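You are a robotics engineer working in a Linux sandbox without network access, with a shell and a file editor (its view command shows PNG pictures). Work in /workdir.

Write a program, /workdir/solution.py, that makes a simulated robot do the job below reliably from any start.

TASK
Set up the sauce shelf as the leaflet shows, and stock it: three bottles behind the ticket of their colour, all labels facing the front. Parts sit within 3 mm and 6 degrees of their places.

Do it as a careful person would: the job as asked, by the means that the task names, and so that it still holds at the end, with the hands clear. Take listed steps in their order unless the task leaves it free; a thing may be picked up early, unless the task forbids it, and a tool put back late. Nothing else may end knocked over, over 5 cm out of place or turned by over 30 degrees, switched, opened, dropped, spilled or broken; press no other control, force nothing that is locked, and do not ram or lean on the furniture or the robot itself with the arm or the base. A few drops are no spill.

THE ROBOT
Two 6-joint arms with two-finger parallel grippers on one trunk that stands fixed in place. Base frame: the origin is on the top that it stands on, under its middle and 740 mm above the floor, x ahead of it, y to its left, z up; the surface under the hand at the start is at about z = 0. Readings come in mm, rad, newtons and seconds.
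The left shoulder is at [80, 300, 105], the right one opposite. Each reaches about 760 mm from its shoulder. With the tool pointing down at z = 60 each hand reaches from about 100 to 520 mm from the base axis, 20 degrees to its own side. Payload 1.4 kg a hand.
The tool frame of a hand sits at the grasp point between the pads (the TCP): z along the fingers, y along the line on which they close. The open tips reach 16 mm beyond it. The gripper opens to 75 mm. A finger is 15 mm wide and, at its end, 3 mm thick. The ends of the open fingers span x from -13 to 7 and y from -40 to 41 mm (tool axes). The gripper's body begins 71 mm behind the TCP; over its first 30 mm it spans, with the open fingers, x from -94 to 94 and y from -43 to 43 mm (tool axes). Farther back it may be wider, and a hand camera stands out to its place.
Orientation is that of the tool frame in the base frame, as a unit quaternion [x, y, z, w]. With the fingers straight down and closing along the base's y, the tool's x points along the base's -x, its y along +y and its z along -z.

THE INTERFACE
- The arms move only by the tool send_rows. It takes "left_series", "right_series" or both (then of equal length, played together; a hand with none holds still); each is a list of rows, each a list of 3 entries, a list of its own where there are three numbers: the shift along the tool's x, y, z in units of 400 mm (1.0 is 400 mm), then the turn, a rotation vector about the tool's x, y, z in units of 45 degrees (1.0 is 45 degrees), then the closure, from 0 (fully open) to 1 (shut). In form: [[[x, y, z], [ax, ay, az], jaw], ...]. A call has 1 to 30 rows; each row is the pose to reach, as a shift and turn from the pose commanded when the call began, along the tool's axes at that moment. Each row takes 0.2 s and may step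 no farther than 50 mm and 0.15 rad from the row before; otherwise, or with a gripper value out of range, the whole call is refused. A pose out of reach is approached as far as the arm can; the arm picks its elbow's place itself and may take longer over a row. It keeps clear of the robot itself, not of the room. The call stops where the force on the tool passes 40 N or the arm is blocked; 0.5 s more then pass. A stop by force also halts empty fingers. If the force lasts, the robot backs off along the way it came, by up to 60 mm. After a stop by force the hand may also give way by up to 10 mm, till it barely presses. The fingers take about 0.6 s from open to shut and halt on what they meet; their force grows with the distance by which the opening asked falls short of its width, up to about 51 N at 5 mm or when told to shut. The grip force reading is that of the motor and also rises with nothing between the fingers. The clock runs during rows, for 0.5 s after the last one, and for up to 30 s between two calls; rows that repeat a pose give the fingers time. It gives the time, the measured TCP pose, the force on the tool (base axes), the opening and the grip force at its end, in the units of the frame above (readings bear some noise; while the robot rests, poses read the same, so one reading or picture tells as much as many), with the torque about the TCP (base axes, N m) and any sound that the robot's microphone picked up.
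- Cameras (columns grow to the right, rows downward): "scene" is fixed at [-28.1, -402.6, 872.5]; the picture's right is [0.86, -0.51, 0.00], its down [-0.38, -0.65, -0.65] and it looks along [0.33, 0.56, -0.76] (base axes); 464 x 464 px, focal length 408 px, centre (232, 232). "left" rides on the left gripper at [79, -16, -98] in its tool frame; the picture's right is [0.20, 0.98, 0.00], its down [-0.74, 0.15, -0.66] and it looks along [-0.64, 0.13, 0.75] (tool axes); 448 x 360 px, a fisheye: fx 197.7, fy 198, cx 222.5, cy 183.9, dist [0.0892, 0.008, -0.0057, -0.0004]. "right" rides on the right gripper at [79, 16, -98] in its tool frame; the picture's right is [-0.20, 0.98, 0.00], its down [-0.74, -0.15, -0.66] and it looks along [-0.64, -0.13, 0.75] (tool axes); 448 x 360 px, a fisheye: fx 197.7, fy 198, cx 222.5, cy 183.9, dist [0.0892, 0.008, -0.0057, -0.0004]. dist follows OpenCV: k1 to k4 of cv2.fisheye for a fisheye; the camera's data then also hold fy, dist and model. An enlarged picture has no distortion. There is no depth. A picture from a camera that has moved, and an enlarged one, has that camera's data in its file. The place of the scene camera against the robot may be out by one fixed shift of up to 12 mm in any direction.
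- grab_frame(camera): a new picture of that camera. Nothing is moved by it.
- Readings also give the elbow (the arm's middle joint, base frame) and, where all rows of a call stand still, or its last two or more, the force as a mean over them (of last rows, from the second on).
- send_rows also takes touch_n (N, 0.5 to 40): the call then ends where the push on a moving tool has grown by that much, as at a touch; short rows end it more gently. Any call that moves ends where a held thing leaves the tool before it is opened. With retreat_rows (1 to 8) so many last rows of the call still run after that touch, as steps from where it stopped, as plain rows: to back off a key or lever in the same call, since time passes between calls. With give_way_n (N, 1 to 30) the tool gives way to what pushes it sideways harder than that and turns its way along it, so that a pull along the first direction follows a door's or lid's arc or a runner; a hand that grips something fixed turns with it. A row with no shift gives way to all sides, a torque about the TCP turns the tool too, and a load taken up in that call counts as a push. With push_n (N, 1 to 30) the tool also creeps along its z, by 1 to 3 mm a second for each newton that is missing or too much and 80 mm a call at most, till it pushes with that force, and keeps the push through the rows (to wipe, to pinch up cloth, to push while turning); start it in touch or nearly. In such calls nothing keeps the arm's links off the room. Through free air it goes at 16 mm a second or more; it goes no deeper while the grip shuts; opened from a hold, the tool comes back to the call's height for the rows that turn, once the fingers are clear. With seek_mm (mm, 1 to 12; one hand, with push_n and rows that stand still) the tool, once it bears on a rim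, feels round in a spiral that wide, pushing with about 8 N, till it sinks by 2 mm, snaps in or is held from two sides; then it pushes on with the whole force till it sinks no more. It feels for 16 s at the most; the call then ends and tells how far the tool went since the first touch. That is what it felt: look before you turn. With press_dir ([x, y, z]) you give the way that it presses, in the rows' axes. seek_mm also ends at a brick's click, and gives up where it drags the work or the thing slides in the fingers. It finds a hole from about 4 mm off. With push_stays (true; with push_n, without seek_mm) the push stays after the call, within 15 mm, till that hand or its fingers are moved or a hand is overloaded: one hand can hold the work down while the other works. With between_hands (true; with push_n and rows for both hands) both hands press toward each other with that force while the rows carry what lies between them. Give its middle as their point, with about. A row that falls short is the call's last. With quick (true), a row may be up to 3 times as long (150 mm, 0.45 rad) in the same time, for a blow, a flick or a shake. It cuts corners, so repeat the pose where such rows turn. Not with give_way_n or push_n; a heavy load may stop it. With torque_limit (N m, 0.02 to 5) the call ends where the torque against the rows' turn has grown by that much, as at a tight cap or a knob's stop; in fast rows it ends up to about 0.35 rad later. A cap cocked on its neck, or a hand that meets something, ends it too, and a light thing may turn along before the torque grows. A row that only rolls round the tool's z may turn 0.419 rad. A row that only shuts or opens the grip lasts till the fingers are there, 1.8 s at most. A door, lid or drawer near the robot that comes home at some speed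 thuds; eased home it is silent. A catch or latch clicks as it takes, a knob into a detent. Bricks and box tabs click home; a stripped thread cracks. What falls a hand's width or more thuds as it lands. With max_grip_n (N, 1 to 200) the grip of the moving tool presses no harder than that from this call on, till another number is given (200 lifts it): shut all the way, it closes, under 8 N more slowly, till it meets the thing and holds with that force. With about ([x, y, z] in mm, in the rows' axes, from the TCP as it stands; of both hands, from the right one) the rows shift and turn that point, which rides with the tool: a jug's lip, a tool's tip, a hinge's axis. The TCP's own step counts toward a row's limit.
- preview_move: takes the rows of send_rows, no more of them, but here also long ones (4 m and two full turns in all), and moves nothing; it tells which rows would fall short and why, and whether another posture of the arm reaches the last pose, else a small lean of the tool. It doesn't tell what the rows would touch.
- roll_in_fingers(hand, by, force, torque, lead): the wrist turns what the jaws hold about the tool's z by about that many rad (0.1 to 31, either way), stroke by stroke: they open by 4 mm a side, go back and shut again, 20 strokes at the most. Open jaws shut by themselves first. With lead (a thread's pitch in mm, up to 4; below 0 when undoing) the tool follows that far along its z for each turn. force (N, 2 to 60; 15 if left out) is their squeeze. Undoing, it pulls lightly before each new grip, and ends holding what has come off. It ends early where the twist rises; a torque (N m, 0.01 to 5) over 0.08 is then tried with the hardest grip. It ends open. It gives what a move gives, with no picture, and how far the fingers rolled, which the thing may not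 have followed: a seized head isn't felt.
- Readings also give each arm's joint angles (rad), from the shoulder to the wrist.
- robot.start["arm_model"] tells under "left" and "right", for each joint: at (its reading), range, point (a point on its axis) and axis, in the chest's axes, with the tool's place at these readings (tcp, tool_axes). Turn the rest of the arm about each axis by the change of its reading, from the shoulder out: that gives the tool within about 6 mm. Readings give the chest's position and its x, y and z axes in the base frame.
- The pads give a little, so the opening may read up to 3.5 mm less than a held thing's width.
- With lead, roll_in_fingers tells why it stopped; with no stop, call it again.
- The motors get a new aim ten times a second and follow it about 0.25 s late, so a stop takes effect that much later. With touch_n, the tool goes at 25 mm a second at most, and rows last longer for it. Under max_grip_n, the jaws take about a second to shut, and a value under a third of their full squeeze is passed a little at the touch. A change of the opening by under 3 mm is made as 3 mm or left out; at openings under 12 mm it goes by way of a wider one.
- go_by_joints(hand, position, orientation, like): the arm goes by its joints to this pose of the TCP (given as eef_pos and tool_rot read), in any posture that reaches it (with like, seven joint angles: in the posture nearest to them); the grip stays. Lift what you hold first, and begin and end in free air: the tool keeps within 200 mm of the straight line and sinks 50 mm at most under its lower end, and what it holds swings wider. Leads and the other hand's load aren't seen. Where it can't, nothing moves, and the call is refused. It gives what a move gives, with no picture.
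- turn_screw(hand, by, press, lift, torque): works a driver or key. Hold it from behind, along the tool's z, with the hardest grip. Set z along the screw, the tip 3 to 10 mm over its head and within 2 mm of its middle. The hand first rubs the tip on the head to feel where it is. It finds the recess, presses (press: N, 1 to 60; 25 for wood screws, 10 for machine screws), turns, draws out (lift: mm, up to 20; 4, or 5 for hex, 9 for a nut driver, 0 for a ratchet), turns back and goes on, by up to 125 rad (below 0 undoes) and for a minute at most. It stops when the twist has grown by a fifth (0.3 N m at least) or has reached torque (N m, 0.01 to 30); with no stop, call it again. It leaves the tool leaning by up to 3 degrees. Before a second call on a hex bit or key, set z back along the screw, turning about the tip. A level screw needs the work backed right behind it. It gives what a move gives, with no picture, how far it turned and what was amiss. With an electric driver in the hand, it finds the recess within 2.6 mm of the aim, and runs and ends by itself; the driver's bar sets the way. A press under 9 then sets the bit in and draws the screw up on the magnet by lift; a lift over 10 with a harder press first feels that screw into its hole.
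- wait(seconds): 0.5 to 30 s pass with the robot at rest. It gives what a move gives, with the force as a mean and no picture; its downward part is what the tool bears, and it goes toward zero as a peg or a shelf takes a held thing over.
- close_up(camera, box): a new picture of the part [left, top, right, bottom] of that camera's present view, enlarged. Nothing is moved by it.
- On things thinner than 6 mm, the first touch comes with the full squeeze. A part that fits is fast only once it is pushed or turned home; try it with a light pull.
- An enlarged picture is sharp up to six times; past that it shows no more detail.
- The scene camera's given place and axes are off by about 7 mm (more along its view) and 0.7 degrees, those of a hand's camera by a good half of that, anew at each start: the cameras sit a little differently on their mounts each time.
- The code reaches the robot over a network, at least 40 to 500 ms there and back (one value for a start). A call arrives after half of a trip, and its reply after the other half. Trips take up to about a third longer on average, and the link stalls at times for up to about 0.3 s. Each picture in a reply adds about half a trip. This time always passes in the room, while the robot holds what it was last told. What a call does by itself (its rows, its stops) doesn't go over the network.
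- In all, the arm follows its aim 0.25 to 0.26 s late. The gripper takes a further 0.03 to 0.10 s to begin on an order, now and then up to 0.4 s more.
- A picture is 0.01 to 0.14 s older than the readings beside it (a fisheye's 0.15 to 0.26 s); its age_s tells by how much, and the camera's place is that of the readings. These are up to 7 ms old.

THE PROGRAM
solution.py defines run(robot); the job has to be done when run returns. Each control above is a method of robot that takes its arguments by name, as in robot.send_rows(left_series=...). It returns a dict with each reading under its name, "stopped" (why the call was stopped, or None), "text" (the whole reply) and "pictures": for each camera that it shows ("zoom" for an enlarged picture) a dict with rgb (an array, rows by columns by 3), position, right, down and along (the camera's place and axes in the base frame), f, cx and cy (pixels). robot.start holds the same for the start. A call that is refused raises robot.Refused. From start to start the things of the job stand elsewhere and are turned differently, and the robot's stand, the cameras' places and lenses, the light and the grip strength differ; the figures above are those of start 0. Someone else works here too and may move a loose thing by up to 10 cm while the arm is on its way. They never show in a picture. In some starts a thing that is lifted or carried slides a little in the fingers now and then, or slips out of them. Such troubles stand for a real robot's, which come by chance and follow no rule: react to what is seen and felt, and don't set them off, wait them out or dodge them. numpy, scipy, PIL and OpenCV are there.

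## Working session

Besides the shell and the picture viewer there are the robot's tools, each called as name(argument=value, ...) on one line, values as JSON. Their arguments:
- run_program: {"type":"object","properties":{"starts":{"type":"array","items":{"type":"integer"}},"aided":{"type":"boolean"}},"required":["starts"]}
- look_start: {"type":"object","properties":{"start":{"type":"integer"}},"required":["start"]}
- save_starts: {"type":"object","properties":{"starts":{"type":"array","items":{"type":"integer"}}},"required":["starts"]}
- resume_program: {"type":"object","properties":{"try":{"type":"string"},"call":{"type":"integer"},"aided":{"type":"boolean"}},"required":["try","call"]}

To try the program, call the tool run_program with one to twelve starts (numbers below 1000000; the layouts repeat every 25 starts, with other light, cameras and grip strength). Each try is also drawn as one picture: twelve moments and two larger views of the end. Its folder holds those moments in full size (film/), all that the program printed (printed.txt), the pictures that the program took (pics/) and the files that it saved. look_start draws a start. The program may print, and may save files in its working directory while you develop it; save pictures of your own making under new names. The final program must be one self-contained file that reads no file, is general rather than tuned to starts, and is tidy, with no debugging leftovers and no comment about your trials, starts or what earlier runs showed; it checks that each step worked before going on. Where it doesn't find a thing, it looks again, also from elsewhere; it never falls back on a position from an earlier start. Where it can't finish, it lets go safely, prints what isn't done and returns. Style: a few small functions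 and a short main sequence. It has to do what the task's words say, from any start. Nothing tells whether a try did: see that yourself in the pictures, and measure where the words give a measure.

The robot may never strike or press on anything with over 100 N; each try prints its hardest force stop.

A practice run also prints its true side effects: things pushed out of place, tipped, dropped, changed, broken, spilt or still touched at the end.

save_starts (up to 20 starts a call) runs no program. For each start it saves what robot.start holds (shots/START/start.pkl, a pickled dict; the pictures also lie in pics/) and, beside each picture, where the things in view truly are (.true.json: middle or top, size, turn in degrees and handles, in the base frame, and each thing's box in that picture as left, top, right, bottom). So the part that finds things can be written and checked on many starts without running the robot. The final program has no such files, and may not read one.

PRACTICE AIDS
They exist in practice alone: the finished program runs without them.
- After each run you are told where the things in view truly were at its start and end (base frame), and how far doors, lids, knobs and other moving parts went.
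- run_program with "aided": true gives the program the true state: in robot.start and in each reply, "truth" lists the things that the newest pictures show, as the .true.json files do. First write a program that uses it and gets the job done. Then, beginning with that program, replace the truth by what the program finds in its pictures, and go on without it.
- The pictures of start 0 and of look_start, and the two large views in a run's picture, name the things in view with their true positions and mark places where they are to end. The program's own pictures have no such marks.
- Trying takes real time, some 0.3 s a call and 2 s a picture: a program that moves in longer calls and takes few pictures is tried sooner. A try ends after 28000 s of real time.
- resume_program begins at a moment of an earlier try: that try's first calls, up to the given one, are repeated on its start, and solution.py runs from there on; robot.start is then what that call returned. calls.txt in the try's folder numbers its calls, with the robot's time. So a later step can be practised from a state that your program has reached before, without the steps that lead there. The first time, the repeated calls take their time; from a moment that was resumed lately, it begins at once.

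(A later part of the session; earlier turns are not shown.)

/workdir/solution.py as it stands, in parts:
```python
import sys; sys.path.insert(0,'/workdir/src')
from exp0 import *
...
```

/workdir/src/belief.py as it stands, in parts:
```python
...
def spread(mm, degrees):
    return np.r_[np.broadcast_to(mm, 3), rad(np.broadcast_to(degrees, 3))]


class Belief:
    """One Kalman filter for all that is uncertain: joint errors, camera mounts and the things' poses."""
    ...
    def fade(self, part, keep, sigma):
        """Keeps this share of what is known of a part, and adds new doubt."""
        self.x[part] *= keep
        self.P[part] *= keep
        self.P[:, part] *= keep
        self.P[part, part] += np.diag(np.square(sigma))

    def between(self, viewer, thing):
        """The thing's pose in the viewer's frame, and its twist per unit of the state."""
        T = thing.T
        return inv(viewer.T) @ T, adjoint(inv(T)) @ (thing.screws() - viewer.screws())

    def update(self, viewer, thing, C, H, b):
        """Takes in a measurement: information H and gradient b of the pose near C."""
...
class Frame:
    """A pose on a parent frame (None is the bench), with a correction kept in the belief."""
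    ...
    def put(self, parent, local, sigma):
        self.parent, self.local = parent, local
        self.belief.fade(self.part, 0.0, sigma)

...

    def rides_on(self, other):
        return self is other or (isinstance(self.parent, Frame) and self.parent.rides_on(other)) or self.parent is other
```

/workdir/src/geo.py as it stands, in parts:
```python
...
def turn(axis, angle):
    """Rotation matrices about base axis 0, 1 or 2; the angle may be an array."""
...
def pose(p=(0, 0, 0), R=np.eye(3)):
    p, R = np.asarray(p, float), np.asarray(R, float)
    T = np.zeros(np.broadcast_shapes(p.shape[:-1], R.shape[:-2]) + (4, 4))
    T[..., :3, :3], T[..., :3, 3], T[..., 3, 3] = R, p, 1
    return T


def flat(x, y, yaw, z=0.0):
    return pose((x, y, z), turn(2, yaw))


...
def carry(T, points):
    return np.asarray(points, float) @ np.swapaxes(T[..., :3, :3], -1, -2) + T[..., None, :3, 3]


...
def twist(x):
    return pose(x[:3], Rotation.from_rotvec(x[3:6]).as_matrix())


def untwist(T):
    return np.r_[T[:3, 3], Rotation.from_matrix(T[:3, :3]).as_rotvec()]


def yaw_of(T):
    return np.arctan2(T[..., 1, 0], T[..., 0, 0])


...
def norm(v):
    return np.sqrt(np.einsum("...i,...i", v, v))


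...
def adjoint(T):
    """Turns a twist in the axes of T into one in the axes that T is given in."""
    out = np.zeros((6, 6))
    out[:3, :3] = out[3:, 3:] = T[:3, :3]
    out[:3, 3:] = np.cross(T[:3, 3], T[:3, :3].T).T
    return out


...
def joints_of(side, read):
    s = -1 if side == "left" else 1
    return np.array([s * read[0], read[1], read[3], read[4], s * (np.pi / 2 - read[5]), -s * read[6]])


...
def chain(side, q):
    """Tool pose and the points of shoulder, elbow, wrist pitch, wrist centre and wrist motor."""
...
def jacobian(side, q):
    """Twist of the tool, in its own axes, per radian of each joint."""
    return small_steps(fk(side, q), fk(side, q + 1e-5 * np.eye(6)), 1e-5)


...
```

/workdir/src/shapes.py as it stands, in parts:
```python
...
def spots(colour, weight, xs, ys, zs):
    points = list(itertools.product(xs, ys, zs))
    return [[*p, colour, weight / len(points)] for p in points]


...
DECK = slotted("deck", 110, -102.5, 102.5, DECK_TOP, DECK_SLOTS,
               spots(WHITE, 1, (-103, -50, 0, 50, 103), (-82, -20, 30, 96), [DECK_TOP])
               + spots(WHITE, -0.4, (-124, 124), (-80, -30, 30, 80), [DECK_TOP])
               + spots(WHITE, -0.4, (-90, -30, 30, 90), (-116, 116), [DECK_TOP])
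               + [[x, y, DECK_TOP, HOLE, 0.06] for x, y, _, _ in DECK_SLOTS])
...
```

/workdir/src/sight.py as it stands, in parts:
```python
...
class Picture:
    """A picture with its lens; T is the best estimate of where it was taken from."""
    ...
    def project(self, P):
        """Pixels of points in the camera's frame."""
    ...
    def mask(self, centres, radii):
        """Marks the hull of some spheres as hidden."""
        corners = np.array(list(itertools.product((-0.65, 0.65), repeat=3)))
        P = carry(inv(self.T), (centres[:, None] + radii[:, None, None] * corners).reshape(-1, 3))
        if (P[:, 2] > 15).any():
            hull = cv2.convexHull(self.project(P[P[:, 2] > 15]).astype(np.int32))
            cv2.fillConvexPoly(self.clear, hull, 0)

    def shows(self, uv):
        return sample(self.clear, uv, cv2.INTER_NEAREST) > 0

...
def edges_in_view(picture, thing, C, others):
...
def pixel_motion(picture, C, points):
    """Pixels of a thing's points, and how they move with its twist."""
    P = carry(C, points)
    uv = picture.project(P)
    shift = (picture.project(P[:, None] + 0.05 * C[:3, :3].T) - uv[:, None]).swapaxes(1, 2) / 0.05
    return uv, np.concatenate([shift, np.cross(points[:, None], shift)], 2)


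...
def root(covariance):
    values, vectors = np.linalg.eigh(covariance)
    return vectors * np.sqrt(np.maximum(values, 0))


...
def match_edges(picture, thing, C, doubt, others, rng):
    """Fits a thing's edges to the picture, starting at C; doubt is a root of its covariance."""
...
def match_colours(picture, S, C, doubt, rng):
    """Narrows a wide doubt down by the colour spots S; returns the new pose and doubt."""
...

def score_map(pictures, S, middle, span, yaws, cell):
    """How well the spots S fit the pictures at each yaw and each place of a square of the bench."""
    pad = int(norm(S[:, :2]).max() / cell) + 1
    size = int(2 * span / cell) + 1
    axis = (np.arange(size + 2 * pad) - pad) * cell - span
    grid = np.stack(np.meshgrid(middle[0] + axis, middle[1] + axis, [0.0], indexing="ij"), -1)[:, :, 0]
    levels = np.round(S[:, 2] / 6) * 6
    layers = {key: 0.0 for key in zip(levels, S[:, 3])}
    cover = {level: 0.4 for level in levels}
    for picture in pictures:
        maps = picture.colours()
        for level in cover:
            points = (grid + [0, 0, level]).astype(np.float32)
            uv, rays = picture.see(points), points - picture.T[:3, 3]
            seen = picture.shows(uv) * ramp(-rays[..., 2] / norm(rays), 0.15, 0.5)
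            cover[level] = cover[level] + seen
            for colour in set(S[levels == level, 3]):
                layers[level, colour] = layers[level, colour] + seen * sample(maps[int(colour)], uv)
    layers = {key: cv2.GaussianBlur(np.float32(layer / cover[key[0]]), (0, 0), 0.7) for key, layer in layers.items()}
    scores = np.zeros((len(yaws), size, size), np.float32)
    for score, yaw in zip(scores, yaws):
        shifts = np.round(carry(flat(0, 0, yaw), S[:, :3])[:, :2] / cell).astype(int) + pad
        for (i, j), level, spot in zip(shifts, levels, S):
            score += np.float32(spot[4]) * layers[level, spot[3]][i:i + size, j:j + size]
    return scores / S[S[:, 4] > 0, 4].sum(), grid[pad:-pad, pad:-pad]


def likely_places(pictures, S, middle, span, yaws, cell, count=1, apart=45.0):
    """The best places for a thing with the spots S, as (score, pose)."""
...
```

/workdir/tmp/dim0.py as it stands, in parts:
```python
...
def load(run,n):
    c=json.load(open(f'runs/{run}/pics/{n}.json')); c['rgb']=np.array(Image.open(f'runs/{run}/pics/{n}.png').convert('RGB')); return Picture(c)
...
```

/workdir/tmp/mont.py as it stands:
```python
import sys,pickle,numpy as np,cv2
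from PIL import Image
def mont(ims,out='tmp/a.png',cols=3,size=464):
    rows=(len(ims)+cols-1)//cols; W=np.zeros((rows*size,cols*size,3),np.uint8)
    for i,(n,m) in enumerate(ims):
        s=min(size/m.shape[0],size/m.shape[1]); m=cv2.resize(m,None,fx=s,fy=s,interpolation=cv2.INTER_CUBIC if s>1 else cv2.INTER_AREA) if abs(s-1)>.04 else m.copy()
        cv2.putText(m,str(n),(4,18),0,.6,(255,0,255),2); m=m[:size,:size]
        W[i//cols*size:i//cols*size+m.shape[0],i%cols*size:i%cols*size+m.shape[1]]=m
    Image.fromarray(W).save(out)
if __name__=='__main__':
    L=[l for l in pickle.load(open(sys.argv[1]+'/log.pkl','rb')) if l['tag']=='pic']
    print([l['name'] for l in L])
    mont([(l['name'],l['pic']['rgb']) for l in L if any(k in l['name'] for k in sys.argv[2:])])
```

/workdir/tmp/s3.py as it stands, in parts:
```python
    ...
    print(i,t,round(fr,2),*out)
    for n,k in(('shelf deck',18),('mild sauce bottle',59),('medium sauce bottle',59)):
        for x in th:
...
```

```bash
cd /workdir && cat > src/body.py <<'E'
from sight import *

PLAY = np.array([0.003, 0.002, 0.002, 0.003, 0.004, 0.003])
JITTER = np.array([0.001, 0.0006, 0.0006, 0.0008, 0.0015, 0.001])


def finger_balls():
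    """Spheres (x, y from the pad's face, z, radius) that fill one finger."""
    rows = []
    for h in (-14, -7, 0, 8, 17, 28, 40, 52, 62):
        r = np.interp(h, (-16, 0, 40, 55), (1.6, 3, 7, 14))
        far = np.interp(h, (-16, 28, 47, 55), (-4, -45, -70, -93))
        rows += [(x, r, -h, r) for x in np.linspace(8 - r, far + r, max(2, round((8 - far) / max(9, 1.7 * r))))]
    return np.array(rows)


FINGER = finger_balls()
PALM = np.array([(x, y, -82, 15) for x in (-80, -55, -29, -3) for y in (-30, -10, 10, 30)])
NECK = np.array([(-44, 0, -h, 31) for h in (112, 140, 168)])
BRACKET = np.array([(89, 18, -111, 19), (62, 11, -122, 14), (36, 6, -127, 13), (8, 2, -127, 14)])
LINKS = ((0, 1, 6, 40), (1, 2, 6, 38), (2, 3, 2, 36), (3, 4, 2, 37))
GROUPS = np.cumsum([len(FINGER)] * 2 + [len(PALM), len(NECK), len(BRACKET)] + [n for _, _, n, _ in LINKS[:-1]])


def balls(side, q, gap):
    """Centres and radii of spheres that fill the arm and its gripper."""
    T, points = chain(side, q)
    finger, mirror = FINGER + [0, gap / 2, 0, 0], np.array([1, -1, 1, 1])
    hand = np.vstack([finger, finger * mirror, PALM, NECK, BRACKET * mirror if side == "left" else BRACKET])
    centres, radii = [carry(T, hand[:, :3])], [hand[:, 3]]
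    for a, b, count, radius in LINKS:
        share = np.arange(1, count + 1)[:, None] / count
        centres.append(points[..., a, None, :] * (1 - share) + points[..., b, None, :] * share)
        radii.append(np.full(count, radius))
    return np.concatenate(centres, -2), np.concatenate(radii)


def camera_pose(data):
    axes = Rotation.from_matrix(np.array([data["right"], data["down"], data["along"]]).T)
    return pose(data["position"], axes.as_matrix())


class Arm:
    """What is known of one arm: its readings and, from the belief, where it truly is."""

    def __init__(self, belief, side, start):
        self.belief, self.side, self.held = belief, side, None
        self.offset, self.play = belief.add(rad([2, 2.5, 2.5, 3, 2, 3])), belief.add(PLAY)
        self.read = joints_of(side, start[side + "_joint angles"])
        self.take(start)
        mount = inv(fk(side, self.read)) @ camera_pose(start["pictures"][side])
        self.camera = Frame(belief, self, mount, spread(5, 0.45))

    def take(self, reply):
        read = joints_of(self.side, reply[self.side + "_joint angles"])
        moved = abs(read - self.read).max()
        if moved > 0.0015:
            keep = np.exp(-moved / 0.25)
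            self.belief.fade(self.play, keep, np.hypot(PLAY * np.sqrt(1 - keep ** 2), JITTER))
            self.belief.fade(self.offset, 1.0, np.full(6, 0.0008 * np.sqrt(moved)))
        self.read, self.gap = read, reply[self.side + "_finger_gap"]

    @property
    def error(self):
        return self.belief.x[self.offset] + self.belief.x[self.play]

    @property
    def q(self):
        return self.read + self.error

    @property
    def T(self):
        return fk(self.side, self.q)

    def screws(self):
        S = np.zeros((6, len(self.belief.x)))
        S[:, self.offset] = S[:, self.play] = adjoint(self.T) @ jacobian(self.side, self.q)
        return S


ON_BENCH = np.array([1, 1, 0, 0, 0, 1])
SEATED = spread((0.4, 0.4, 0.2), (1.5, 0.1, 0.3))


class Cell:
    """The work cell as far as it is known, and the cameras that tell about it."""

    def __init__(self, robot):
        self.robot, self.belief, self.rng = robot, Belief(), np.random.default_rng(1)
        self.arms = {side: Arm(self.belief, side, robot.start) for side in BASE}
        self.cameras = {side: arm.camera for side, arm in self.arms.items()}
        self.cameras["scene"] = Frame(self.belief, None, camera_pose(robot.start["pictures"]["scene"]), spread(10, 0.8))
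        for camera in self.cameras.values():
            camera.white = np.full(3, 200.0)
        self.things = []

    def add(self, shape, parent, local, sigma):
        self.things.append(Frame(self.belief, parent, local, sigma, shape))
        return self.things[-1]

    def take(self, reply):
        for arm in self.arms.values():
            arm.take(reply)
        return reply

    def snap(self, name, box=None):
        reply = self.take(self.robot.grab_frame(camera=name) if box is None else self.robot.close_up(camera=name, box=box))
        picture = Picture(reply["pictures"][name if box is None else "zoom"], self.cameras[name])
        for side, arm in self.arms.items():
            centres, radii = balls(side, arm.q, arm.gap)
            for i, group in enumerate(np.split(np.arange(len(radii)), GROUPS)):
                if side != name or i < 4:
                    picture.mask(centres[group], radii[group] + (1.5 if side == name else 10))
        return picture

    def family(self, thing):
        """A thing and all that sits on it."""
        return [thing] + [t for child in self.things if child.parent is thing for t in self.family(child)]

    def spots_of(self, thing):
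        return np.vstack([np.c_[carry(inv(thing.T) @ t.T, t.shape.spots[:, :3]), t.shape.spots[:, 3:]]
                          for t in self.family(thing)])

    def match(self, picture, thing):
        C, A = self.belief.between(picture.camera, thing)
        doubt = root(A @ self.belief.P @ A.T)
        back = inv(thing.T)
        others = [(t, back @ t.T) for t in self.things]
        S = self.spots_of(thing)
        S = S[picture.shows(picture.project(carry(C, S[:, :3])))]
        if len(S) > 12 and np.median(norm(pixel_motion(picture, C, S[:, :3])[1] @ doubt)) > 4.5:
            C, doubt = match_colours(picture, S, C, doubt, self.rng)
        return match_edges(picture, thing, C, doubt, others, self.rng)

    def locate(self, picture, thing, share=0.6, count=20):
        """Refines the belief by a thing's edges in a new picture; tells whether they were found."""
        match = self.match(picture, thing)
        if match.count < count or match.share < share:
            return False
        self.belief.update(picture.camera, thing, match.C, match.H, match.b)
        picture.T = picture.camera.T
        return True
E
python3 - <<'E'
s=open('/workdir/src/belief.py').read()
s=s[:s.index("    def rides_on")].rstrip()+"\n"
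open('/workdir/src/belief.py','w').write(s)
E
cat > tmp/dev.py <<'E'
import pickle,sys,json,time
sys.path.insert(0,'/workdir/tmp'); sys.path.insert(0,'/workdir/src')
from mont import mont
from body import *
from PIL import Image
np.set_printoptions(precision=2,suppress=True,linewidth=200)
def overlay(cell,pic,things=None,k=2,mask=True):
    im=cv2.resize(pic.rgb,None,fx=k,fy=k,interpolation=cv2.INTER_CUBIC)
    if mask:
        m=cv2.resize(pic.clear,None,fx=k,fy=k,interpolation=cv2.INTER_NEAREST); im[cv2.morphologyEx(m,cv2.MORPH_GRADIENT,np.ones((2,2)))>0]=(0,120,255)
    for t in things or cell.things:
        C=inv(pic.T)@t.T; others=[(o,inv(t.T)@o.T) for o in cell.things]
        E=edges_in_view(pic,t,C,others)
        if len(E):
            for u in (pic.project(carry(C,E[:,:3]))+.5)*k-.5: cv2.circle(im,tuple(np.int32(u*16)),12,(0,255,255),-1,cv2.LINE_AA,4)
    return im
class Old:
    def __init__(s,run,start):
        s.L=pickle.load(open(f'/workdir/runs/{run}/log.pkl','rb')); s.P=[l for l in s.L if l['tag']=='pic']
        s.start=pickle.load(open(f'/workdir/shots/{start%25}/start.pkl','rb')); s.i=0
    def grab_frame(s,**k): return s.P[s.i]['r']
    close_up=grab_frame
    def snap(s,cell,i):
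        s.i=i; l=s.P[i]; return cell.snap(l['cam'],[0] if 'zoom' in l['r']['pictures'] else None)
def truth(i):
    T={}
    for c in('scene','left','right'):
        for t in json.load(open(f'/workdir/shots/{i%25}/pics/000_{c}.true.json'))['things']: T[(t['name'],tuple(t['centre']))]=t
    return list(T.values())
def xyy(T): return np.r_[T[:2,3],np.degrees(yaw_of(T))].round(1)
E
cat > tmp/p1.py <<'E'
from dev import *
ims=[]
for st in map(int,sys.argv[1:]):
    R=Old(f'011_start{st}',st); cell=Cell(R); t0=time.time()
    tr=[t for t in truth(st) if t['name']=='shelf deck'][0]
    p=R.snap(cell,0)
    (sc,T),=likely_places([p],DECK.spots,(350,200),400,rad(np.arange(0,360,5)),5)
    deck=cell.add(DECK,None,T,ON_BENCH*spread(20,4)); ms=[]
    for k in range(4):
        deck.put(None,T@flat(0,0,k*np.pi/2),ON_BENCH*spread(20,4)); ms.append(cell.match(p,deck).share)
    deck.put(None,T@flat(0,0,np.argmax(ms)*np.pi/2),ON_BENCH*spread(20,4)); ok=cell.locate(p,deck,.4)
    print(st,'search',round(sc,2),xyy(T),np.array(ms),ok,xyy(deck.T),tr['centre'],tr['yaw'],round(time.time()-t0,1))
    out=[]
    for i,l in enumerate(R.P):
        if l['name']!='cal': continue
        p=R.snap(cell,i); T0=inv(p.camera.T)@deck.T; m=cell.match(p,deck); ok=cell.locate(p,deck); e=untwist(inv(T0)@inv(p.camera.T)@deck.T)
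        out.append(f"{m.count}/{m.share:.2f}/{norm(e[:3]):.1f}")
        if not ok or len(out)==1: ims.append((f'{st} {i}',overlay(cell,p,k=1)))
    print('  ',' '.join(out),xyy(deck.T),round(time.time()-t0,1))
    for a in cell.arms.values(): print('  ',np.degrees(cell.belief.x[a.offset]),cell.belief.x[a.camera.part][:3],np.degrees(cell.belief.x[a.camera.part][3:]),np.sqrt(np.diag(cell.belief.P)[a.camera.part][:3]))
mont(ims[:12],cols=4,size=448)
E
cd /workdir && python3 tmp/p1.py 3 7 9 11 12 15 20 22
```

```text
Traceback (most recent call last):
  File "/workdir/tmp/p1.py", line 6, in <module>
    p=R.snap(cell,0)
  File "/workdir/tmp/dev.py", line 24, in snap
    s.i=i; l=s.P[i]; return cell.snap(l['cam'],[0] if 'zoom' in l['r']['pictures'] else None)
                            ~~~~~~~~~^^^^^^^^^^^^^^^^^^^^^^^^^^^^^^^^^^^^^^^^^^^^^^^^^^^^^^^^
  File "/workdir/src/body.py", line 108, in snap
    picture = Picture(reply["pictures"][name if box is None else "zoom"], self.cameras[name])
                      ~~~~~~~~~~~~~~~~~^^^^^^^^^^^^^^^^^^^^^^^^^^^^^^^^^
KeyError: 'scene'
```

```bash
cd /workdir && python3 - <<'E'
import pickle
L=pickle.load(open('runs/011_start3/log.pkl','rb'))
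for l in [l for l in L if l['tag']=='pic'][:3]: print(l['cam'],l['r']['pictures'].keys(),{k:v for k,v in l['pic'].items() if k!='rgb'},l['r']['left_joint angles'],l['r']['right_joint angles'],l['r']['clock'])
s=pickle.load(open('shots/3/start.pkl','rb')); print({k:v for k,v in s['pictures']['scene'].items() if k!='rgb'})
for l in L[1:12]: print(l['tag'],l['side'],l['r']['clock'],l['r']['right_eef_pos'])
E
```

```text
scene dict_keys([]) {'position': array([  62.9,  208.3, 1137.1]), 'right': array([ 0.147 , -0.9891,  0.    ]), 'down': array([-0.9757, -0.145 , -0.164 ]), 'along': array([ 0.1622,  0.0241, -0.9865]), 'f': 362.3, 'cx': 232.0, 'cy': 232.0, 'age_s': 0.051} [-1.002, -0.342, 0.0, 1.492, 1.412, 1.562, -0.01] [0.009, 0.454, 0.0, 1.29, 1.421, 1.559, 0.012] 7.6
left dict_keys([]) {'position': array([130. , 380.4, 322.2]), 'right': array([-0.9126,  0.3932, -0.1126]), 'down': array([0.0134, 0.3039, 0.9526]), 'along': array([ 0.4087,  0.8678, -0.2826]), 'f': 197.7, 'cx': 222.5, 'cy': 183.9, 'fy': 198.0, 'dist': array([ 0.0892,  0.008 , -0.0057, -0.0004]), 'model': 'fisheye', 'age_s': 0.225} [-1.004, -0.344, 0.0, 1.494, 1.414, 1.562, -0.01] [-0.998, -0.346, 0.0, 1.496, 1.414, 1.564, -0.009] 18.0
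left dict_keys([]) {'position': array([161. , 314. , 320.8]), 'right': array([-0.4701,  0.8758, -0.1097]), 'down': array([0.2102, 0.2318, 0.9498]), 'along': array([ 0.8572,  0.4235, -0.2931]), 'f': 197.7, 'cx': 222.5, 'cy': 183.9, 'fy': 198.0, 'dist': array([ 0.0892,  0.008 , -0.0057, -0.0004]), 'model': 'fisheye', 'age_s': 0.228} [-0.307, -0.356, 0.0, 1.508, 1.424, 1.576, 0.01] [-0.998, -0.346, 0.0, 1.497, 1.414, 1.564, -0.009] 22.0
{'position': array([  62.9,  208.3, 1137.1]), 'right': array([ 0.147 , -0.9891,  0.    ]), 'down': array([-0.9757, -0.145 , -0.164 ]), 'along': array([ 0.1622,  0.0241, -0.9865]), 'f': 362.3, 'cx': 232.0, 'cy': 232.0, 'age_s': 0.035}
jump left 1.0 [397.9, -294.3, 120.5]
rows left 2.8 [397.9, -294.3, 120.5]
rows left 4.5 [397.9, -294.3, 120.5]
rows left 7.6 [397.9, -294.2, 120.5]
jump right 8.7 [398.7, -293.6, 164.4]
rows right 10.7 [398.3, -294.1, 263.3]
rows right 12.3 [285.2, -296.4, 284.3]
rows right 15.4 [182.5, -487.7, 282.8]
pic left 7.6 [397.9, -294.2, 120.5]
rows left 16.9 [182.2, -487.9, 282.7]
rows left 18.0 [182.1, -487.9, 282.7]
```

```bash
cd /workdir && python3 - <<'E'
s=open('tmp/dev.py').read()
s=s.replace("        s.start=pickle","""        last=None
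        for l in s.L:
            if l['tag'] in('rows','jump'): last=l['r']
            if l['tag']=='pic': l['r']=dict(last,pictures={(l['cam'] if 'dist' in l['pic'] or l['pic']['cx']==232 else 'zoom'):l['pic']})
        s.start=pickle""")
open('tmp/dev.py','w').write(s)
E
python3 tmp/p1.py 3 7 9 11 12 15 20 22
```

```text
3 search 0.53 [ 370.  285. -175.] [0.95 0.27 0.69 0.31] True [ 371.6  281.5 -175.1] [377.0, 269.0, 18.0] -175.0 0.5
   308/0.70/26.5 266/0.96/5.3 274/0.99/5.9 266/0.97/4.6 269/1.00/1.7 318/0.92/0.7 349/0.83/31.6 300/0.93/3.4 317/0.98/2.6 231/0.96/4.7 308/0.98/1.7 349/0.76/1.8 [ 362.3  273.3 -174.8] 1.7
   [ 0.85 -0.08  0.62  3.8   0.54  1.54] [-2.   -1.79 -4.96] [-0.18 -0.08 -0.07] [1.12 1.47 1.45]
   [ 0.8   0.88 -0.7   3.06 -0.44 -1.26] [ 1.02 -2.87 -2.42] [-0.04  0.    0.  ] [1.15 1.47 1.82]
7 search 0.37 [350. 400. -90.] [0.84 0.3  0.43 0.3 ] True [343.9 395.1 -89.3] [358.0, 380.0, 18.0] -90.0 0.5
   302/0.95/20.7 262/1.00/13.2 277/1.00/6.3 222/0.96/1.1 264/1.00/1.4 322/0.90/1.0 349/0.61/34.0 258/0.85/7.1 321/0.78/2.3 294/0.89/4.6 315/0.93/4.1 349/0.64/1.7 [345.2 381.2 -89.4] 1.7
   [ 0.72 -0.57  1.59  1.53 -0.55  0.8 ] [ 3.81  1.18 10.59] [ 0.04  0.12 -0.01] [1.04 1.35 1.32]
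   [ 0.71  0.6   0.38  2.17 -0.9  -0.03] [ 3.54 -0.56 -2.89] [0.02 0.2  0.08] [1.15 1.45 1.76]
9 search 0.37 [330.  90. -95.] [0.78 0.38 0.39 0.32] True [312.   77.3 -94.2] [295.0, 98.0, 18.0] -93.0 0.4
   249/1.00/49.8 253/0.98/10.9 278/1.00/4.6 210/1.00/0.6 230/0.99/1.0 336/0.93/3.1 342/0.76/42.9 317/0.91/4.9 249/1.00/9.7 223/0.99/9.9 313/0.99/5.4 332/0.92/2.0 [300.6  93.3 -94.9] 1.5
   [-2.37  0.05 -0.07 -2.89  2.48  2.01] [2.5  1.99 7.  ] [-0.36  0.19  0.03] [1.05 1.38 1.34]
   [-3.07  2.97 -2.36  5.37  0.67  3.43] [ 1.58 -0.42  2.53] [0.24 0.28 0.09] [1.09 1.31 1.42]
11 search 0.47 [255. 100. -90.] [0.94 0.35 0.49 0.33] True [247.1  96.4 -88.8] [256.0, 90.0, 18.0] -89.0 0.5
   266/0.98/18.3 242/0.95/6.8 284/1.00/2.0 229/0.99/2.4 265/1.00/1.1 345/0.96/0.7 341/0.90/14.4 295/0.86/7.2 239/1.00/5.7 240/0.94/8.0 290/0.99/4.5 324/0.82/1.8 [258.8  96.5 -87.7] 1.5
   [ 0.58  0.43 -0.26  0.99  2.49 -3.13] [-6.28 -0.44  3.05] [0.02 0.36 0.55] [1.08 1.34 1.3 ]
   [ 1.04  1.39 -1.51 -0.44 -0.14  1.25] [ 2.86 -1.28  5.15] [ 0.27 -0.16 -0.24] [1.17 1.35 1.65]
12 search 0.49 [345. 165. -85.] [0.91 0.22 0.44 0.26] True [350.6 176.7 -85.8] [358.0, 175.0, 18.0] -86.0 0.5
   303/0.90/14.6 285/0.91/2.6 277/1.00/2.8 239/0.96/3.4 280/0.97/1.4 347/0.76/1.2 331/0.90/15.1 261/0.98/4.8 275/0.97/6.2 286/0.95/2.7 284/1.00/2.3 349/0.84/2.0 [358.4 174.3 -86.1] 1.6
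   [ 0.37  0.01  0.21  0.37 -1.1  -0.91] [ 1.9  -1.2  -0.05] [ 0.35 -0.14 -0.14] [1.11 1.48 1.43]
   [ 0.34  0.62 -0.29  0.96 -2.11 -1.74] [-0.96  1.06  8.93] [ 0.15 -0.27 -0.14] [1.08 1.23 1.46]
15 search 0.43 [355. 180.  95.] [0.99 0.38 0.58 0.36] True [342.2 174.6  92.7] [346.0, 179.0, 18.0] 93.0 0.5
   301/0.98/8.9 238/1.00/10.4 260/1.00/1.5 234/0.97/1.8 254/0.97/1.5 294/0.84/0.6 340/0.95/29.0 289/0.94/4.0 279/1.00/6.5 308/1.00/4.7 342/0.96/1.7 349/0.82/3.5 [338.  181.2  92.8] 1.6
   [-0.45  0.15  0.37  2.11  1.46 -0.18] [-5.81  2.28  4.57] [-0.07  0.26  0.36] [1.09 1.39 1.38]
   [-0.33  1.9  -1.99  4.19  0.17  1.6 ] [ 1.11 -1.61 -1.94] [ 0.04 -0.01 -0.09] [1.14 1.19 1.53]
20 search 0.5 [295. 190. -85.] [0.95 0.34 0.52 0.36] True [303.1 192.7 -83.1] [302.0, 196.0, 18.0] -83.0 0.5
   301/0.94/25.8 228/1.00/6.4 277/0.99/2.1 294/1.00/1.5 239/1.00/1.5 327/1.00/0.4 343/0.92/18.2 288/0.96/13.6 333/0.99/3.7 309/0.93/5.4 345/0.95/1.8 349/0.81/1.8 [291.4 205.5 -81.2] 1.6
   [ 0.27  0.2   0.14  3.27  3.34 -2.32] [2.29 2.   3.65] [-0.08  0.17  0.17] [1.07 1.39 1.35]
   [ 1.84  1.2  -1.61  1.52 -1.33 -1.83] [ 1.11 -0.59 -8.18] [0.15 0.24 0.21] [1.14 1.07 1.43]
22 search 0.46 [285. 300.  95.] [0.99 0.33 0.55 0.26] True [279.3 296.1  96.6] [279.0, 294.0, 18.0] 97.0 0.4
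   322/0.99/21.8 305/1.00/2.9 247/1.00/0.6 247/0.96/1.3 266/1.00/3.8 322/0.99/0.9 328/0.87/11.3 295/0.95/3.0 306/1.00/5.8 214/0.93/2.5 307/0.95/6.4 305/0.85/1.5 [269.9 298.2  97.2] 1.5
   [-0.2   0.12  0.13  2.37  3.09  1.56] [2.24 2.39 2.42] [ 0.35  0.07 -0.04] [1.08 1.51 1.57]
   [ 2.48  1.56 -2.29  0.49 -3.2   1.94] [-0.03  2.21  6.18] [0.18 0.18 0.11] [1.1  1.38 1.83]
```

```bash
cd /workdir && cat > tmp/p2.py <<'E'
from dev import *
from scipy.optimize import least_squares
for st in map(int,sys.argv[1:]):
    R=Old(f'011_start{st}',st); cell=Cell(R)
    tr=[t for t in truth(st) if t['name']=='shelf deck'][0]; D=flat(*tr['centre'][:2],rad(tr['yaw']))
    deck=cell.add(DECK,None,D,ON_BENCH*spread(20,4)); p=R.snap(cell,0); cell.locate(p,deck,.4); M=[]
    for i,l in enumerate(R.P):
        if l['name']!='cal': continue
        p=R.snap(cell,i); cell.locate(p,deck); m=cell.match(p,deck); a=cell.arms[l['cam']]
        C=m.C@twist(np.linalg.solve(m.H,m.b)); M.append((l['cam'],a.read.copy(),C,m.H))
    print(st,'ekf',xyy(deck.T),np.sqrt(np.diag(cell.belief.P)[deck.part][:2]),'true',xyy(D))
    for mode in('free','fixed','free+z'):
        def f(x):
            Dk=D@flat(*x[:3],x[27] if mode=='free+z' else 0); out=[x[:3]/([30,30,.1] if mode!='fixed' else [.3,.3,.005]),x[27:]/30]
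            for k,s in enumerate(BASE): out+=[x[3+12*k:9+12*k]/.05,x[9+12*k:15+12*k]/spread(5,.45)]
            for s,q,C,H in M:
                y=x[3:15] if s=='left' else x[15:27]; T=fk(s,q+y[:6]); Cp=inv(T@cell.cameras[s].local@twist(y[6:]))@Dk
                A=adjoint(inv(Dk)@T)@jacobian(s,q)*PLAY; S=np.linalg.inv(H)+A@A.T
                out.append(np.linalg.solve(np.linalg.cholesky(S),untwist(inv(C)@Cp)))
            return np.concatenate(out)
        s=least_squares(f,np.zeros(28),x_scale='jac'); print('  ',mode,round(2*s.cost,1),xyy(D@flat(*s.x[:3])),s.x[27].round(1),np.degrees(s.x[3:9]),s.x[9:12],np.degrees(s.x[15:21]),s.x[21:24])
E
python3 tmp/p2.py 3 7 9 20
```

```text
3 ekf [ 362.6  273.  -174.8] [1.64 2.24] true [ 377.  269. -175.]
   free 24.7 [ 361.2  274.  -174.6] -0.0 [ 0.95 -0.27  0.92  3.68  0.55  1.59] [-1.97 -1.07 -5.74] [ 0.89  0.96 -0.81  3.11 -0.4  -1.2 ] [ 1.01 -2.91 -2.54]
   fixed 131.0 [ 376.4  269.1 -175.6] 0.0 [ 0.42  2.95 -3.64  4.91  0.36  1.16] [-2.43 -8.31  0.91] [-0.67  1.65 -2.14  3.73 -0.11 -0.71] [ 1.58 -4.08 -1.37]
   free+z 24.7 [ 361.2  274.  -174.6] 0.1 [ 0.95 -0.27  0.91  3.69  0.55  1.59] [-1.97 -1.05 -5.74] [ 0.89  0.96 -0.82  3.13 -0.4  -1.2 ] [ 1.01 -2.9  -2.54]
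7 ekf [345.3 381.3 -89.3] [1.86 1.8 ] true [358. 380. -90.]
   free 32.4 [345.  381.1 -89.3] 0.0 [ 0.71 -0.6   1.63  1.52 -0.54  0.86] [ 3.84  1.29 10.52] [ 0.73  0.52  0.59  2.05 -0.9   0.05] [ 3.62 -0.34 -2.7 ]
   fixed 96.2 [357.5 379.8 -90.2] 0.0 [-0.11  1.8  -1.88  2.55 -0.61  0.83] [ 3.51 -4.43 15.83] [-0.23  1.51 -1.29  2.88 -0.89  0.11] [ 4.04 -1.74 -1.64]
   free+z 32.0 [344.4 380.8 -89.3] 2.1 [ 0.68 -0.64  1.3   1.89 -0.53  0.9 ] [ 3.83  1.82 10.16] [ 0.78  0.56  0.06  2.53 -0.93  0.03] [ 3.69 -0.22 -2.78]
9 ekf [300.3  93.5 -94.9] [1.82 1.34] true [295.  98. -93.]
   free 44.7 [300.   92.8 -95.2] 0.0 [-2.5   0.06 -0.08 -2.86  2.47  1.93] [2.49 1.98 7.  ] [-3.06  2.92 -2.16  5.35  0.65  3.21] [1.55 0.02 1.87]
   fixed 92.1 [295.3  98.  -94.2] -0.0 [-2.64 -1.27  1.84 -3.4   2.82  2.99] [2.99 5.6  3.92] [-2.23  3.38 -2.96  5.66  0.65  3.38] [ 1.53 -0.7   2.68]
   free+z 43.8 [300.8  92.5 -95.2] -2.9 [-2.42  0.04  0.45 -3.38  2.44  1.82] [2.48 1.35 7.39] [-3.17  2.76 -1.36  4.71  0.67  3.29] [ 1.5  -0.32  2.07]
20 ekf [291.4 205.6 -81.2] [1.56 1.3 ] true [302. 196. -83.]
   free 36.5 [291.1 206.2 -81. ] 0.0 [ 0.35  0.11  0.25  3.27  3.39 -2.17] [2.29 2.32 3.43] [ 1.82  1.28 -1.73  1.51 -1.24 -1.62] [ 1.13 -0.62 -8.15]
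   fixed 135.1 [301.5 196.2 -82.5] -0.0 [-0.98  2.76 -3.47  4.29  3.22 -2.36] [ 1.62 -4.76 10.65] [ 0.45  0.42 -0.21  0.95 -1.28 -1.76] [ 1.14  0.45 -9.95]
   free+z 29.9 [293.7 206.8 -81. ] -6.3 [ 0.75  0.17  1.28  2.18  3.29 -2.56] [2.19 0.53 4.54] [ 1.53  1.26 -0.59  0.42 -1.11 -1.37] [ 1.   -2.08 -7.33]
```

```bash
cd /workdir && cat > tmp/p3.py <<'E'
from dev import *
from scipy.optimize import least_squares
for run,st in [(f'011_start{s}',s) for s in (3,7,9,11,12,15,20,22)]+[('006_start0',0),('006_start25',25),('010_start1',1),('010_start13',13)]:
    R=Old(run,st); cell=Cell(R)
    tr=[t for t in truth(st) if t['name']=='shelf deck'][0]; D=flat(*tr['centre'][:2],rad(tr['yaw']))
    deck=cell.add(DECK,None,D,ON_BENCH*spread(20,4)); M=[]
    for i,l in enumerate(R.P):
        if (l['name']!='cal' and run[:3]!='006') or l['cam']=='scene': continue
        p=R.snap(cell,i); ok=cell.locate(p,deck); m=cell.match(p,deck); a=cell.arms[l['cam']]
        if not ok: continue
        C=m.C@twist(np.linalg.solve(m.H,m.b)); M.append((l['cam'],a.read.copy(),C,m.H))
    for side in BASE:
        MM=[m for m in M if m[0]==side]
        if not MM: continue
        def f(x):
            Dk=pose((x[0],x[1],x[15]))@D@flat(0,0,x[2]); out=[x[:3]/[30,30,.1],x[15:]/10,x[3:9]/.05,x[9:15]/spread(5,.45)]
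            for s,q,C,H in MM:
                y=x[3:15]; T=fk(s,q+y[:6]); Cp=inv(T@cell.cameras[s].local@twist(y[6:]))@Dk
                A=adjoint(inv(Dk)@T)@jacobian(s,q)*PLAY; S=np.linalg.inv(H)+A@A.T
                out.append(np.linalg.solve(np.linalg.cholesky(S),untwist(inv(C)@Cp)))
            return np.concatenate(out)
        s=least_squares(f,np.zeros(16),x_scale='jac'); cov=np.linalg.inv(s.jac.T@s.jac)
        u=D[:2,3]-BASE[side][:2]; u/=norm(u); e=np.r_[u,np.zeros(14)]
        print(st,side,len(MM),round(2*s.cost,1),'radial',(s.x@e).round(1),'+-',np.sqrt(e@cov@e).round(1),'z',s.x[15].round(1),'+-',np.sqrt(cov[15,15]).round(1),np.degrees(s.x[4:9]),s.x[9:12])
E
python3 tmp/p3.py
```

```text
3 left 6 11.4 radial -16.4 +- 2.1 z 0.7 +- 4.3 [-0.27  0.83  3.78  0.53  1.41] [-2.   -0.87 -5.95]
3 right 6 12.3 radial -6.8 +- 4.7 z 2.0 +- 5.6 [ 0.16  0.22  2.9  -0.35 -1.11] [ 1.06 -1.76 -3.42]
7 left 6 9.4 radial -13.0 +- 2.0 z 2.6 +- 3.9 [-0.62  1.22  1.95 -0.56  0.75] [ 3.8   1.95 10.07]
7 right 6 16.4 radial -6.9 +- 4.0 z 2.2 +- 6.0 [-0.08  1.24  2.   -0.83  0.16] [ 3.63  0.64 -3.17]
9 left 6 12.2 radial 7.2 +- 2.2 z -1.4 +- 4.1 [ 0.01  0.24 -3.13  2.45  1.83] [2.49 1.79 7.09]
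9 right 6 29.8 radial -2.6 +- 3.1 z -2.7 +- 4.9 [ 2.6  -1.1   4.63  0.69  3.3 ] [ 1.5  -0.02  1.74]
11 left 6 12.0 radial -6.0 +- 2.4 z -0.7 +- 6.2 [-0.3   0.89  0.56  2.45 -3.4 ] [-6.33  1.08  1.64]
11 right 6 26.8 radial 4.4 +- 3.2 z -2.9 +- 3.6 [ 0.67  0.24 -1.43  0.09  1.96] [ 3.19 -0.08  3.93]
12 left 6 8.9 radial 0.0 +- 2.4 z -0.4 +- 4.3 [-0.16  0.51  0.2  -1.16 -1.28] [ 1.9  -0.84 -0.4 ]
12 right 6 13.7 radial -3.5 +- 3.8 z 2.7 +- 6.2 [ 0.19  0.    1.17 -2.04 -1.53] [-0.95  2.32  7.87]
15 left 6 12.2 radial -10.8 +- 2.1 z 2.4 +- 4.3 [-0.24  0.53  2.33  1.39 -0.75] [-5.85  3.97  3.18]
15 right 6 13.5 radial -4.7 +- 3.3 z -3.2 +- 4.8 [ 1.21 -0.1   3.12  0.34  1.99] [ 1.7  -1.18 -2.86]
20 left 6 9.9 radial -14.4 +- 2.2 z -1.4 +- 4.1 [ 0.02  0.78  2.84  3.19 -2.87] [2.61 2.44 2.8 ]
20 right 6 15.1 radial 1.6 +- 3.3 z -3.0 +- 3.9 [ 0.46  0.15  0.5  -1.06 -1.24] [ 1.2  -0.56 -8.9 ]
22 left 6 15.3 radial -10.8 +- 2.1 z 1.4 +- 3.4 [-0.14  0.26  2.51  3.    1.19] [2.41 3.48 1.43]
22 right 6 15.2 radial -5.2 +- 3.7 z -0.1 +- 4.6 [-0.12  0.89 -0.86 -2.65  2.74] [0.67 4.04 4.8 ]
0 left 36 37.7 radial 3.7 +- 0.6 z 1.7 +- 1.4 [-0.29 -0.19 -0.79  2.12 -0.61] [-2.43 -0.86 -1.74]
25 left 36 51.5 radial 3.8 +- 0.6 z 1.5 +- 1.4 [-0.26 -0.13 -0.86  2.12 -0.58] [-5.07 -3.16  6.28]
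1 left 7 13.9 radial 6.9 +- 1.8 z 6.2 +- 6.1 [-0.31 -1.21 -0.06 -0.32  4.21] [-1.61  1.09 -7.91]
13 left 7 12.1 radial 17.3 +- 2.1 z 3.5 +- 6.5 [-0.56 -0.98 -3.05  0.76  0.76] [ -2.18   3.45 -10.04]
```

```bash
cd /workdir && cat >> tmp/dev.py <<'E'
def true_frames(st):
    th=truth(st); g=lambda n:[t for t in th if t['name']==n]; F=lambda t:flat(*t['centre'][:2],rad(t['yaw']))
    P=np.array([t['centre'][:2] for t in g('lane divider')+g('front fence')+g('header sign')+g('back board')]); ys=np.array([*IN_RACK['divider'],IN_RACK['fence'],IN_RACK['header'],IN_RACK['board']])
    y=turn(2,rad(g('back board')[0]['yaw']))[:2,1]; P=P[np.argsort(P@y)]
    d,o=np.polyfit(ys,P,1) if len(P)==7 else (y,P[-1]-y*ys[-1])
    return F(g('shelf deck')[0]),flat(*o,np.arctan2(-d[0],d[1]))
def fill_rack(cell,rack):
    S=lambda sh,y,z=RACK_TOP:cell.add(sh,rack,flat(0,y,0,z),SEATED)
    return [S(DIVIDER,y) for y in IN_RACK['divider']]+[S(FENCE,IN_RACK['fence']),S(HEADER,IN_RACK['header'],5),S(BOARD,IN_RACK['board'])]
E
cat > tmp/p4.py <<'E'
from dev import *
out={}; ims=[]
for run,st in [(f'011_start{s}',s) for s in (3,7,9,11,12,15,20,22)]+[('006_start0',0),('006_start25',25),('010_start1',1),('010_start13',13)]:
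    R=Old(run,st); cell=Cell(R); D,K=true_frames(st)
    deck=cell.add(DECK,None,D,ON_BENCH*spread(20,4)); rack=cell.add(RACK,None,K,ON_BENCH*spread(20,4)); fill_rack(cell,rack); M=[]
    order=[i for i,l in enumerate(R.P) if l['name']=='cal' or run[:3]=='006']+[i for i,l in enumerate(R.P) if l['name']=='survey']
    for i in order:
        l=R.P[i]
        if l['cam']=='scene': continue
        p=R.snap(cell,i); a=cell.arms[l['cam']]
        for t,W in((deck,D),(rack,K)):
            if t is rack and (l['name']!='survey' or l['cam']!='left'): continue
            ok=cell.locate(p,t,.7,60); m=cell.match(p,t)
            if ok and m.H is not None: M.append((l['cam'],a.read.copy(),m.C@twist(np.linalg.solve(m.H+1e-4*np.eye(6),m.b)),m.H+1e-4*np.eye(6),W,t.shape.name))
            if t is rack and st in(12,20,3) and m.count>60: ims.append((f'{st} {m.count} {m.share:.2f}',overlay(cell,p)[:464,216:680]))
    out[st]=(M,{s:cell.cameras[s].local for s in BASE}); print(st,len(M),sum(m[5]=='rack' for m in M),xyy(deck.T)-xyy(D),xyy(rack.T)-xyy(K))
pickle.dump(out,open('tmp/meas.pkl','wb')); mont(ims[:6])
E
python3 tmp/p4.py
```

```text
3 15 1 [-15.9   3.9   0.4] [-20.3   2.    0.9]
7 15 2 [-12.    0.7   0.6] [-14.3  -0.4   0.5]
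9 17 1 [ 4.3 -6.8 -2.4] [16.3 -7.  -2.5]
11 16 0 [2.  5.9 1.3] [0. 0. 0.]
12 19 2 [-0.6 -1.1  0. ] [-0.8 -1.3  0. ]
15 17 1 [-8.6  1.9 -0.1] [-8.5  0.9  0.1]
20 18 2 [-11.6  11.9   2. ] [-20.   13.    1.2]
22 17 2 [-11.3   5.7   0.4] [-15.8   5.1   0.7]
0 36 0 [5.7 2.8 0.4] [0. 0. 0.]
25 36 0 [5.3 1.7 0.2] [0. 0. 0.]
1 7 0 [ 6.6 -3.3 -0.3] [0. 0. 0.]
13 7 0 [18.  -2.2  0. ] [0. 0. 0.]
```

View /workdir/tmp/a.png

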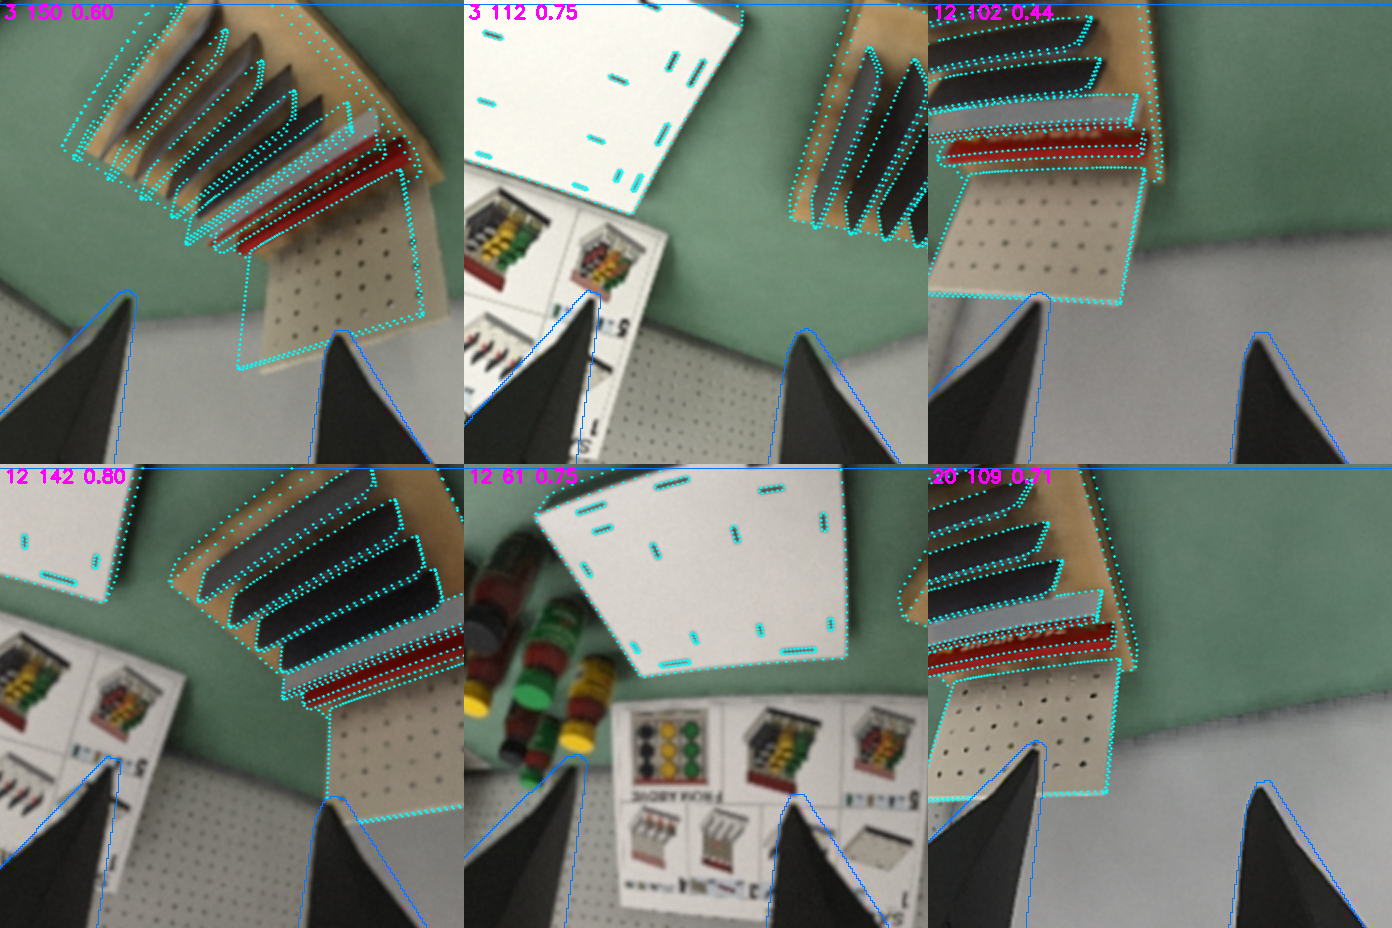

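```bash
cd /workdir && cat > tmp/p5.py <<'E'
from dev import *
from scipy.optimize import least_squares
out=pickle.load(open('tmp/meas.pkl','rb'))
for st,(M,mounts) in out.items():
    for side in BASE:
        MM=[m for m in M if m[0]==side]
        if not MM: continue
        def f(x):
            o=[x[:3]/20,x[3:9]/.05,x[9:15]/spread(5,.45),x[15:18]/[.3,.3,.005]]
            for s,q,C,H,W,n in MM:
                Dk=W@flat(*x[15:18]) if n=='deck' else W
                y=x[3:15]; T=pose(x[:3])@fk(s,q+y[:6]); Cp=inv(T@mounts[s]@twist(y[6:]))@Dk
                A=adjoint(inv(Dk)@T)@jacobian(s,q)*PLAY; S=np.linalg.inv(H)+A@A.T+(n=='rack')*np.diag(spread(1.,.3)**2)
                o.append(np.linalg.solve(np.linalg.cholesky(S),untwist(inv(C)@Cp)))
            return np.concatenate(o)
        s=least_squares(f,np.zeros(18),x_scale='jac'); cov=np.linalg.inv(s.jac.T@s.jac)
        q0=ik(side,pose(BASE[side]+[340,0,120],DOWN))[0]
        print(st,side,len(MM),round(2*s.cost,1),'shift',s.x[:3].round(1),'+-',np.sqrt(np.diag(cov)[:3]).round(1),'tcp err at home',(s.x[:3]+(fk(side,q0+s.x[3:9])-fk(side,q0))[:3,3]).round(1),np.degrees(s.x[3:9]))
E
python3 tmp/p5.py
```

```text
3 left 9 25.5 shift [16.9 -1.1 -6.1] +- [1.1 1.4 2.5] tcp err at home [-1.8  0.1  0.7] [ 0.15 -0.1  -0.48  4.92  0.63  1.9 ]
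3 right 6 12.5 shift [12.6  1.  -2.4] +- [4.4 4.6 6.3] tcp err at home [-0.3  2.8 -1.1] [ 0.33  0.15  0.16  2.97 -0.33 -1.08]
7 left 11 29.1 shift [12.4  1.8 -3.8] +- [1.  1.3 2.2] tcp err at home [-0.   0.3 -1.8] [ 0.12 -0.46  0.7   2.3  -0.53  0.92]
7 right 4 12.7 shift [ 4.1  5.8 -2.9] +- [4.4 4.6 7. ] tcp err at home [-9.3  2.5 -4.3] [-0.1  -0.15  1.16  2.12 -0.84  0.3 ]
9 left 9 22.2 shift [-13.   -4.3   1.1] +- [1.7 1.5 2.6] tcp err at home [-0.7 -0.4 -1.4] [-0.28  0.    0.16 -3.05  2.43  1.9 ]
9 right 8 44.1 shift [12.1 -1.2  1.4] +- [2.6 2.  3.2] tcp err at home [-4.2 -6.2 -3.7] [-0.86  2.18 -0.64  4.65  0.77  3.11]
11 left 8 15.4 shift [ 3.6 -5.9 -2.6] +- [1.7 1.8 2.9] tcp err at home [-2.4  1.3 -0.7] [-0.43 -0.32  0.29  1.17  2.44 -3.42]
11 right 8 42.7 shift [-11.1   3.3   2.9] +- [2.6 2.1 2.9] tcp err at home [-7.2 -1.6 -3.8] [-0.63  0.31  1.   -1.85  0.01  1.52]
12 left 11 44.0 shift [ 1.9  0.5 -2.2] +- [1.2 1.3 2.4] tcp err at home [-1.7 -1.  -0.7] [ 0.2  -0.33  0.23  0.64 -1.1  -0.68]
12 right 8 20.5 shift [0.4 1.3 0.8] +- [3.2 2.4 4. ] tcp err at home [-3.1 -1.3 -2.1] [ 0.36  0.43  0.31  0.59 -2.07 -1.7 ]
15 left 10 38.9 shift [ 9.6 -3.4 -2.6] +- [1.2 1.3 2.4] tcp err at home [-1.7 -1.2 -0.7] [-0.37 -0.09  0.24  2.47  1.45 -0.14]
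15 right 7 20.1 shift [ 7.8 -0.1  4.3] +- [3.3 2.3 3.9] tcp err at home [-3.4 -4.3 -0.2] [-0.66  1.47 -0.24  3.    0.43  2.06]
20 left 11 35.2 shift [15.  -5.8 -1.4] +- [1.  1.  2.3] tcp err at home [-0.7  1.5  1.3] [-0.74 -0.23  0.55  3.29  3.26 -2.65]
20 right 7 25.0 shift [-8.6 -0.7  6.4] +- [3.3 2.3 3.4] tcp err at home [-8.7 -5.8  1. ] [-0.52  1.06 -0.11  0.17 -1.03 -1.36]
22 left 11 35.6 shift [11.8 -3.9 -2.7] +- [1.  0.9 2.2] tcp err at home [-0.1  2.2 -0. ] [-0.3  -0.15  0.18  2.7   2.99  1.25]
22 right 6 15.3 shift [1.6 4.8 0.3] +- [4.3 3.8 5. ] tcp err at home [ 1.9  2.4 -2.8] [ 1.25 -0.1   0.89 -0.88 -2.64  2.76]
0 left 36 37.7 shift [-4.6 -1.4 -1.7] +- [0.8 1.3 1.4] tcp err at home [-0.6  1.3  0.2] [-0.65 -0.29 -0.19 -0.78  2.12 -0.61]
25 left 36 51.6 shift [-4.6 -1.1 -1.5] +- [0.8 1.3 1.4] tcp err at home [-0.5  1.2 -0. ] [-0.7  -0.26 -0.14 -0.85  2.12 -0.58]
1 left 7 13.6 shift [-6.5  1.8 -8.7] +- [1.8 2.2 7.1] tcp err at home [-1.8  0.  -0.2] [ 0.4  -0.33 -1.73  0.47 -0.32  4.2 ]
13 left 7 12.4 shift [-17.4   1.9  -5.4] +- [2.1 2.7 7.9] tcp err at home [-1.2  2.5  1.4] [-0.17 -0.6  -1.31 -2.69  0.76  0.76]
```

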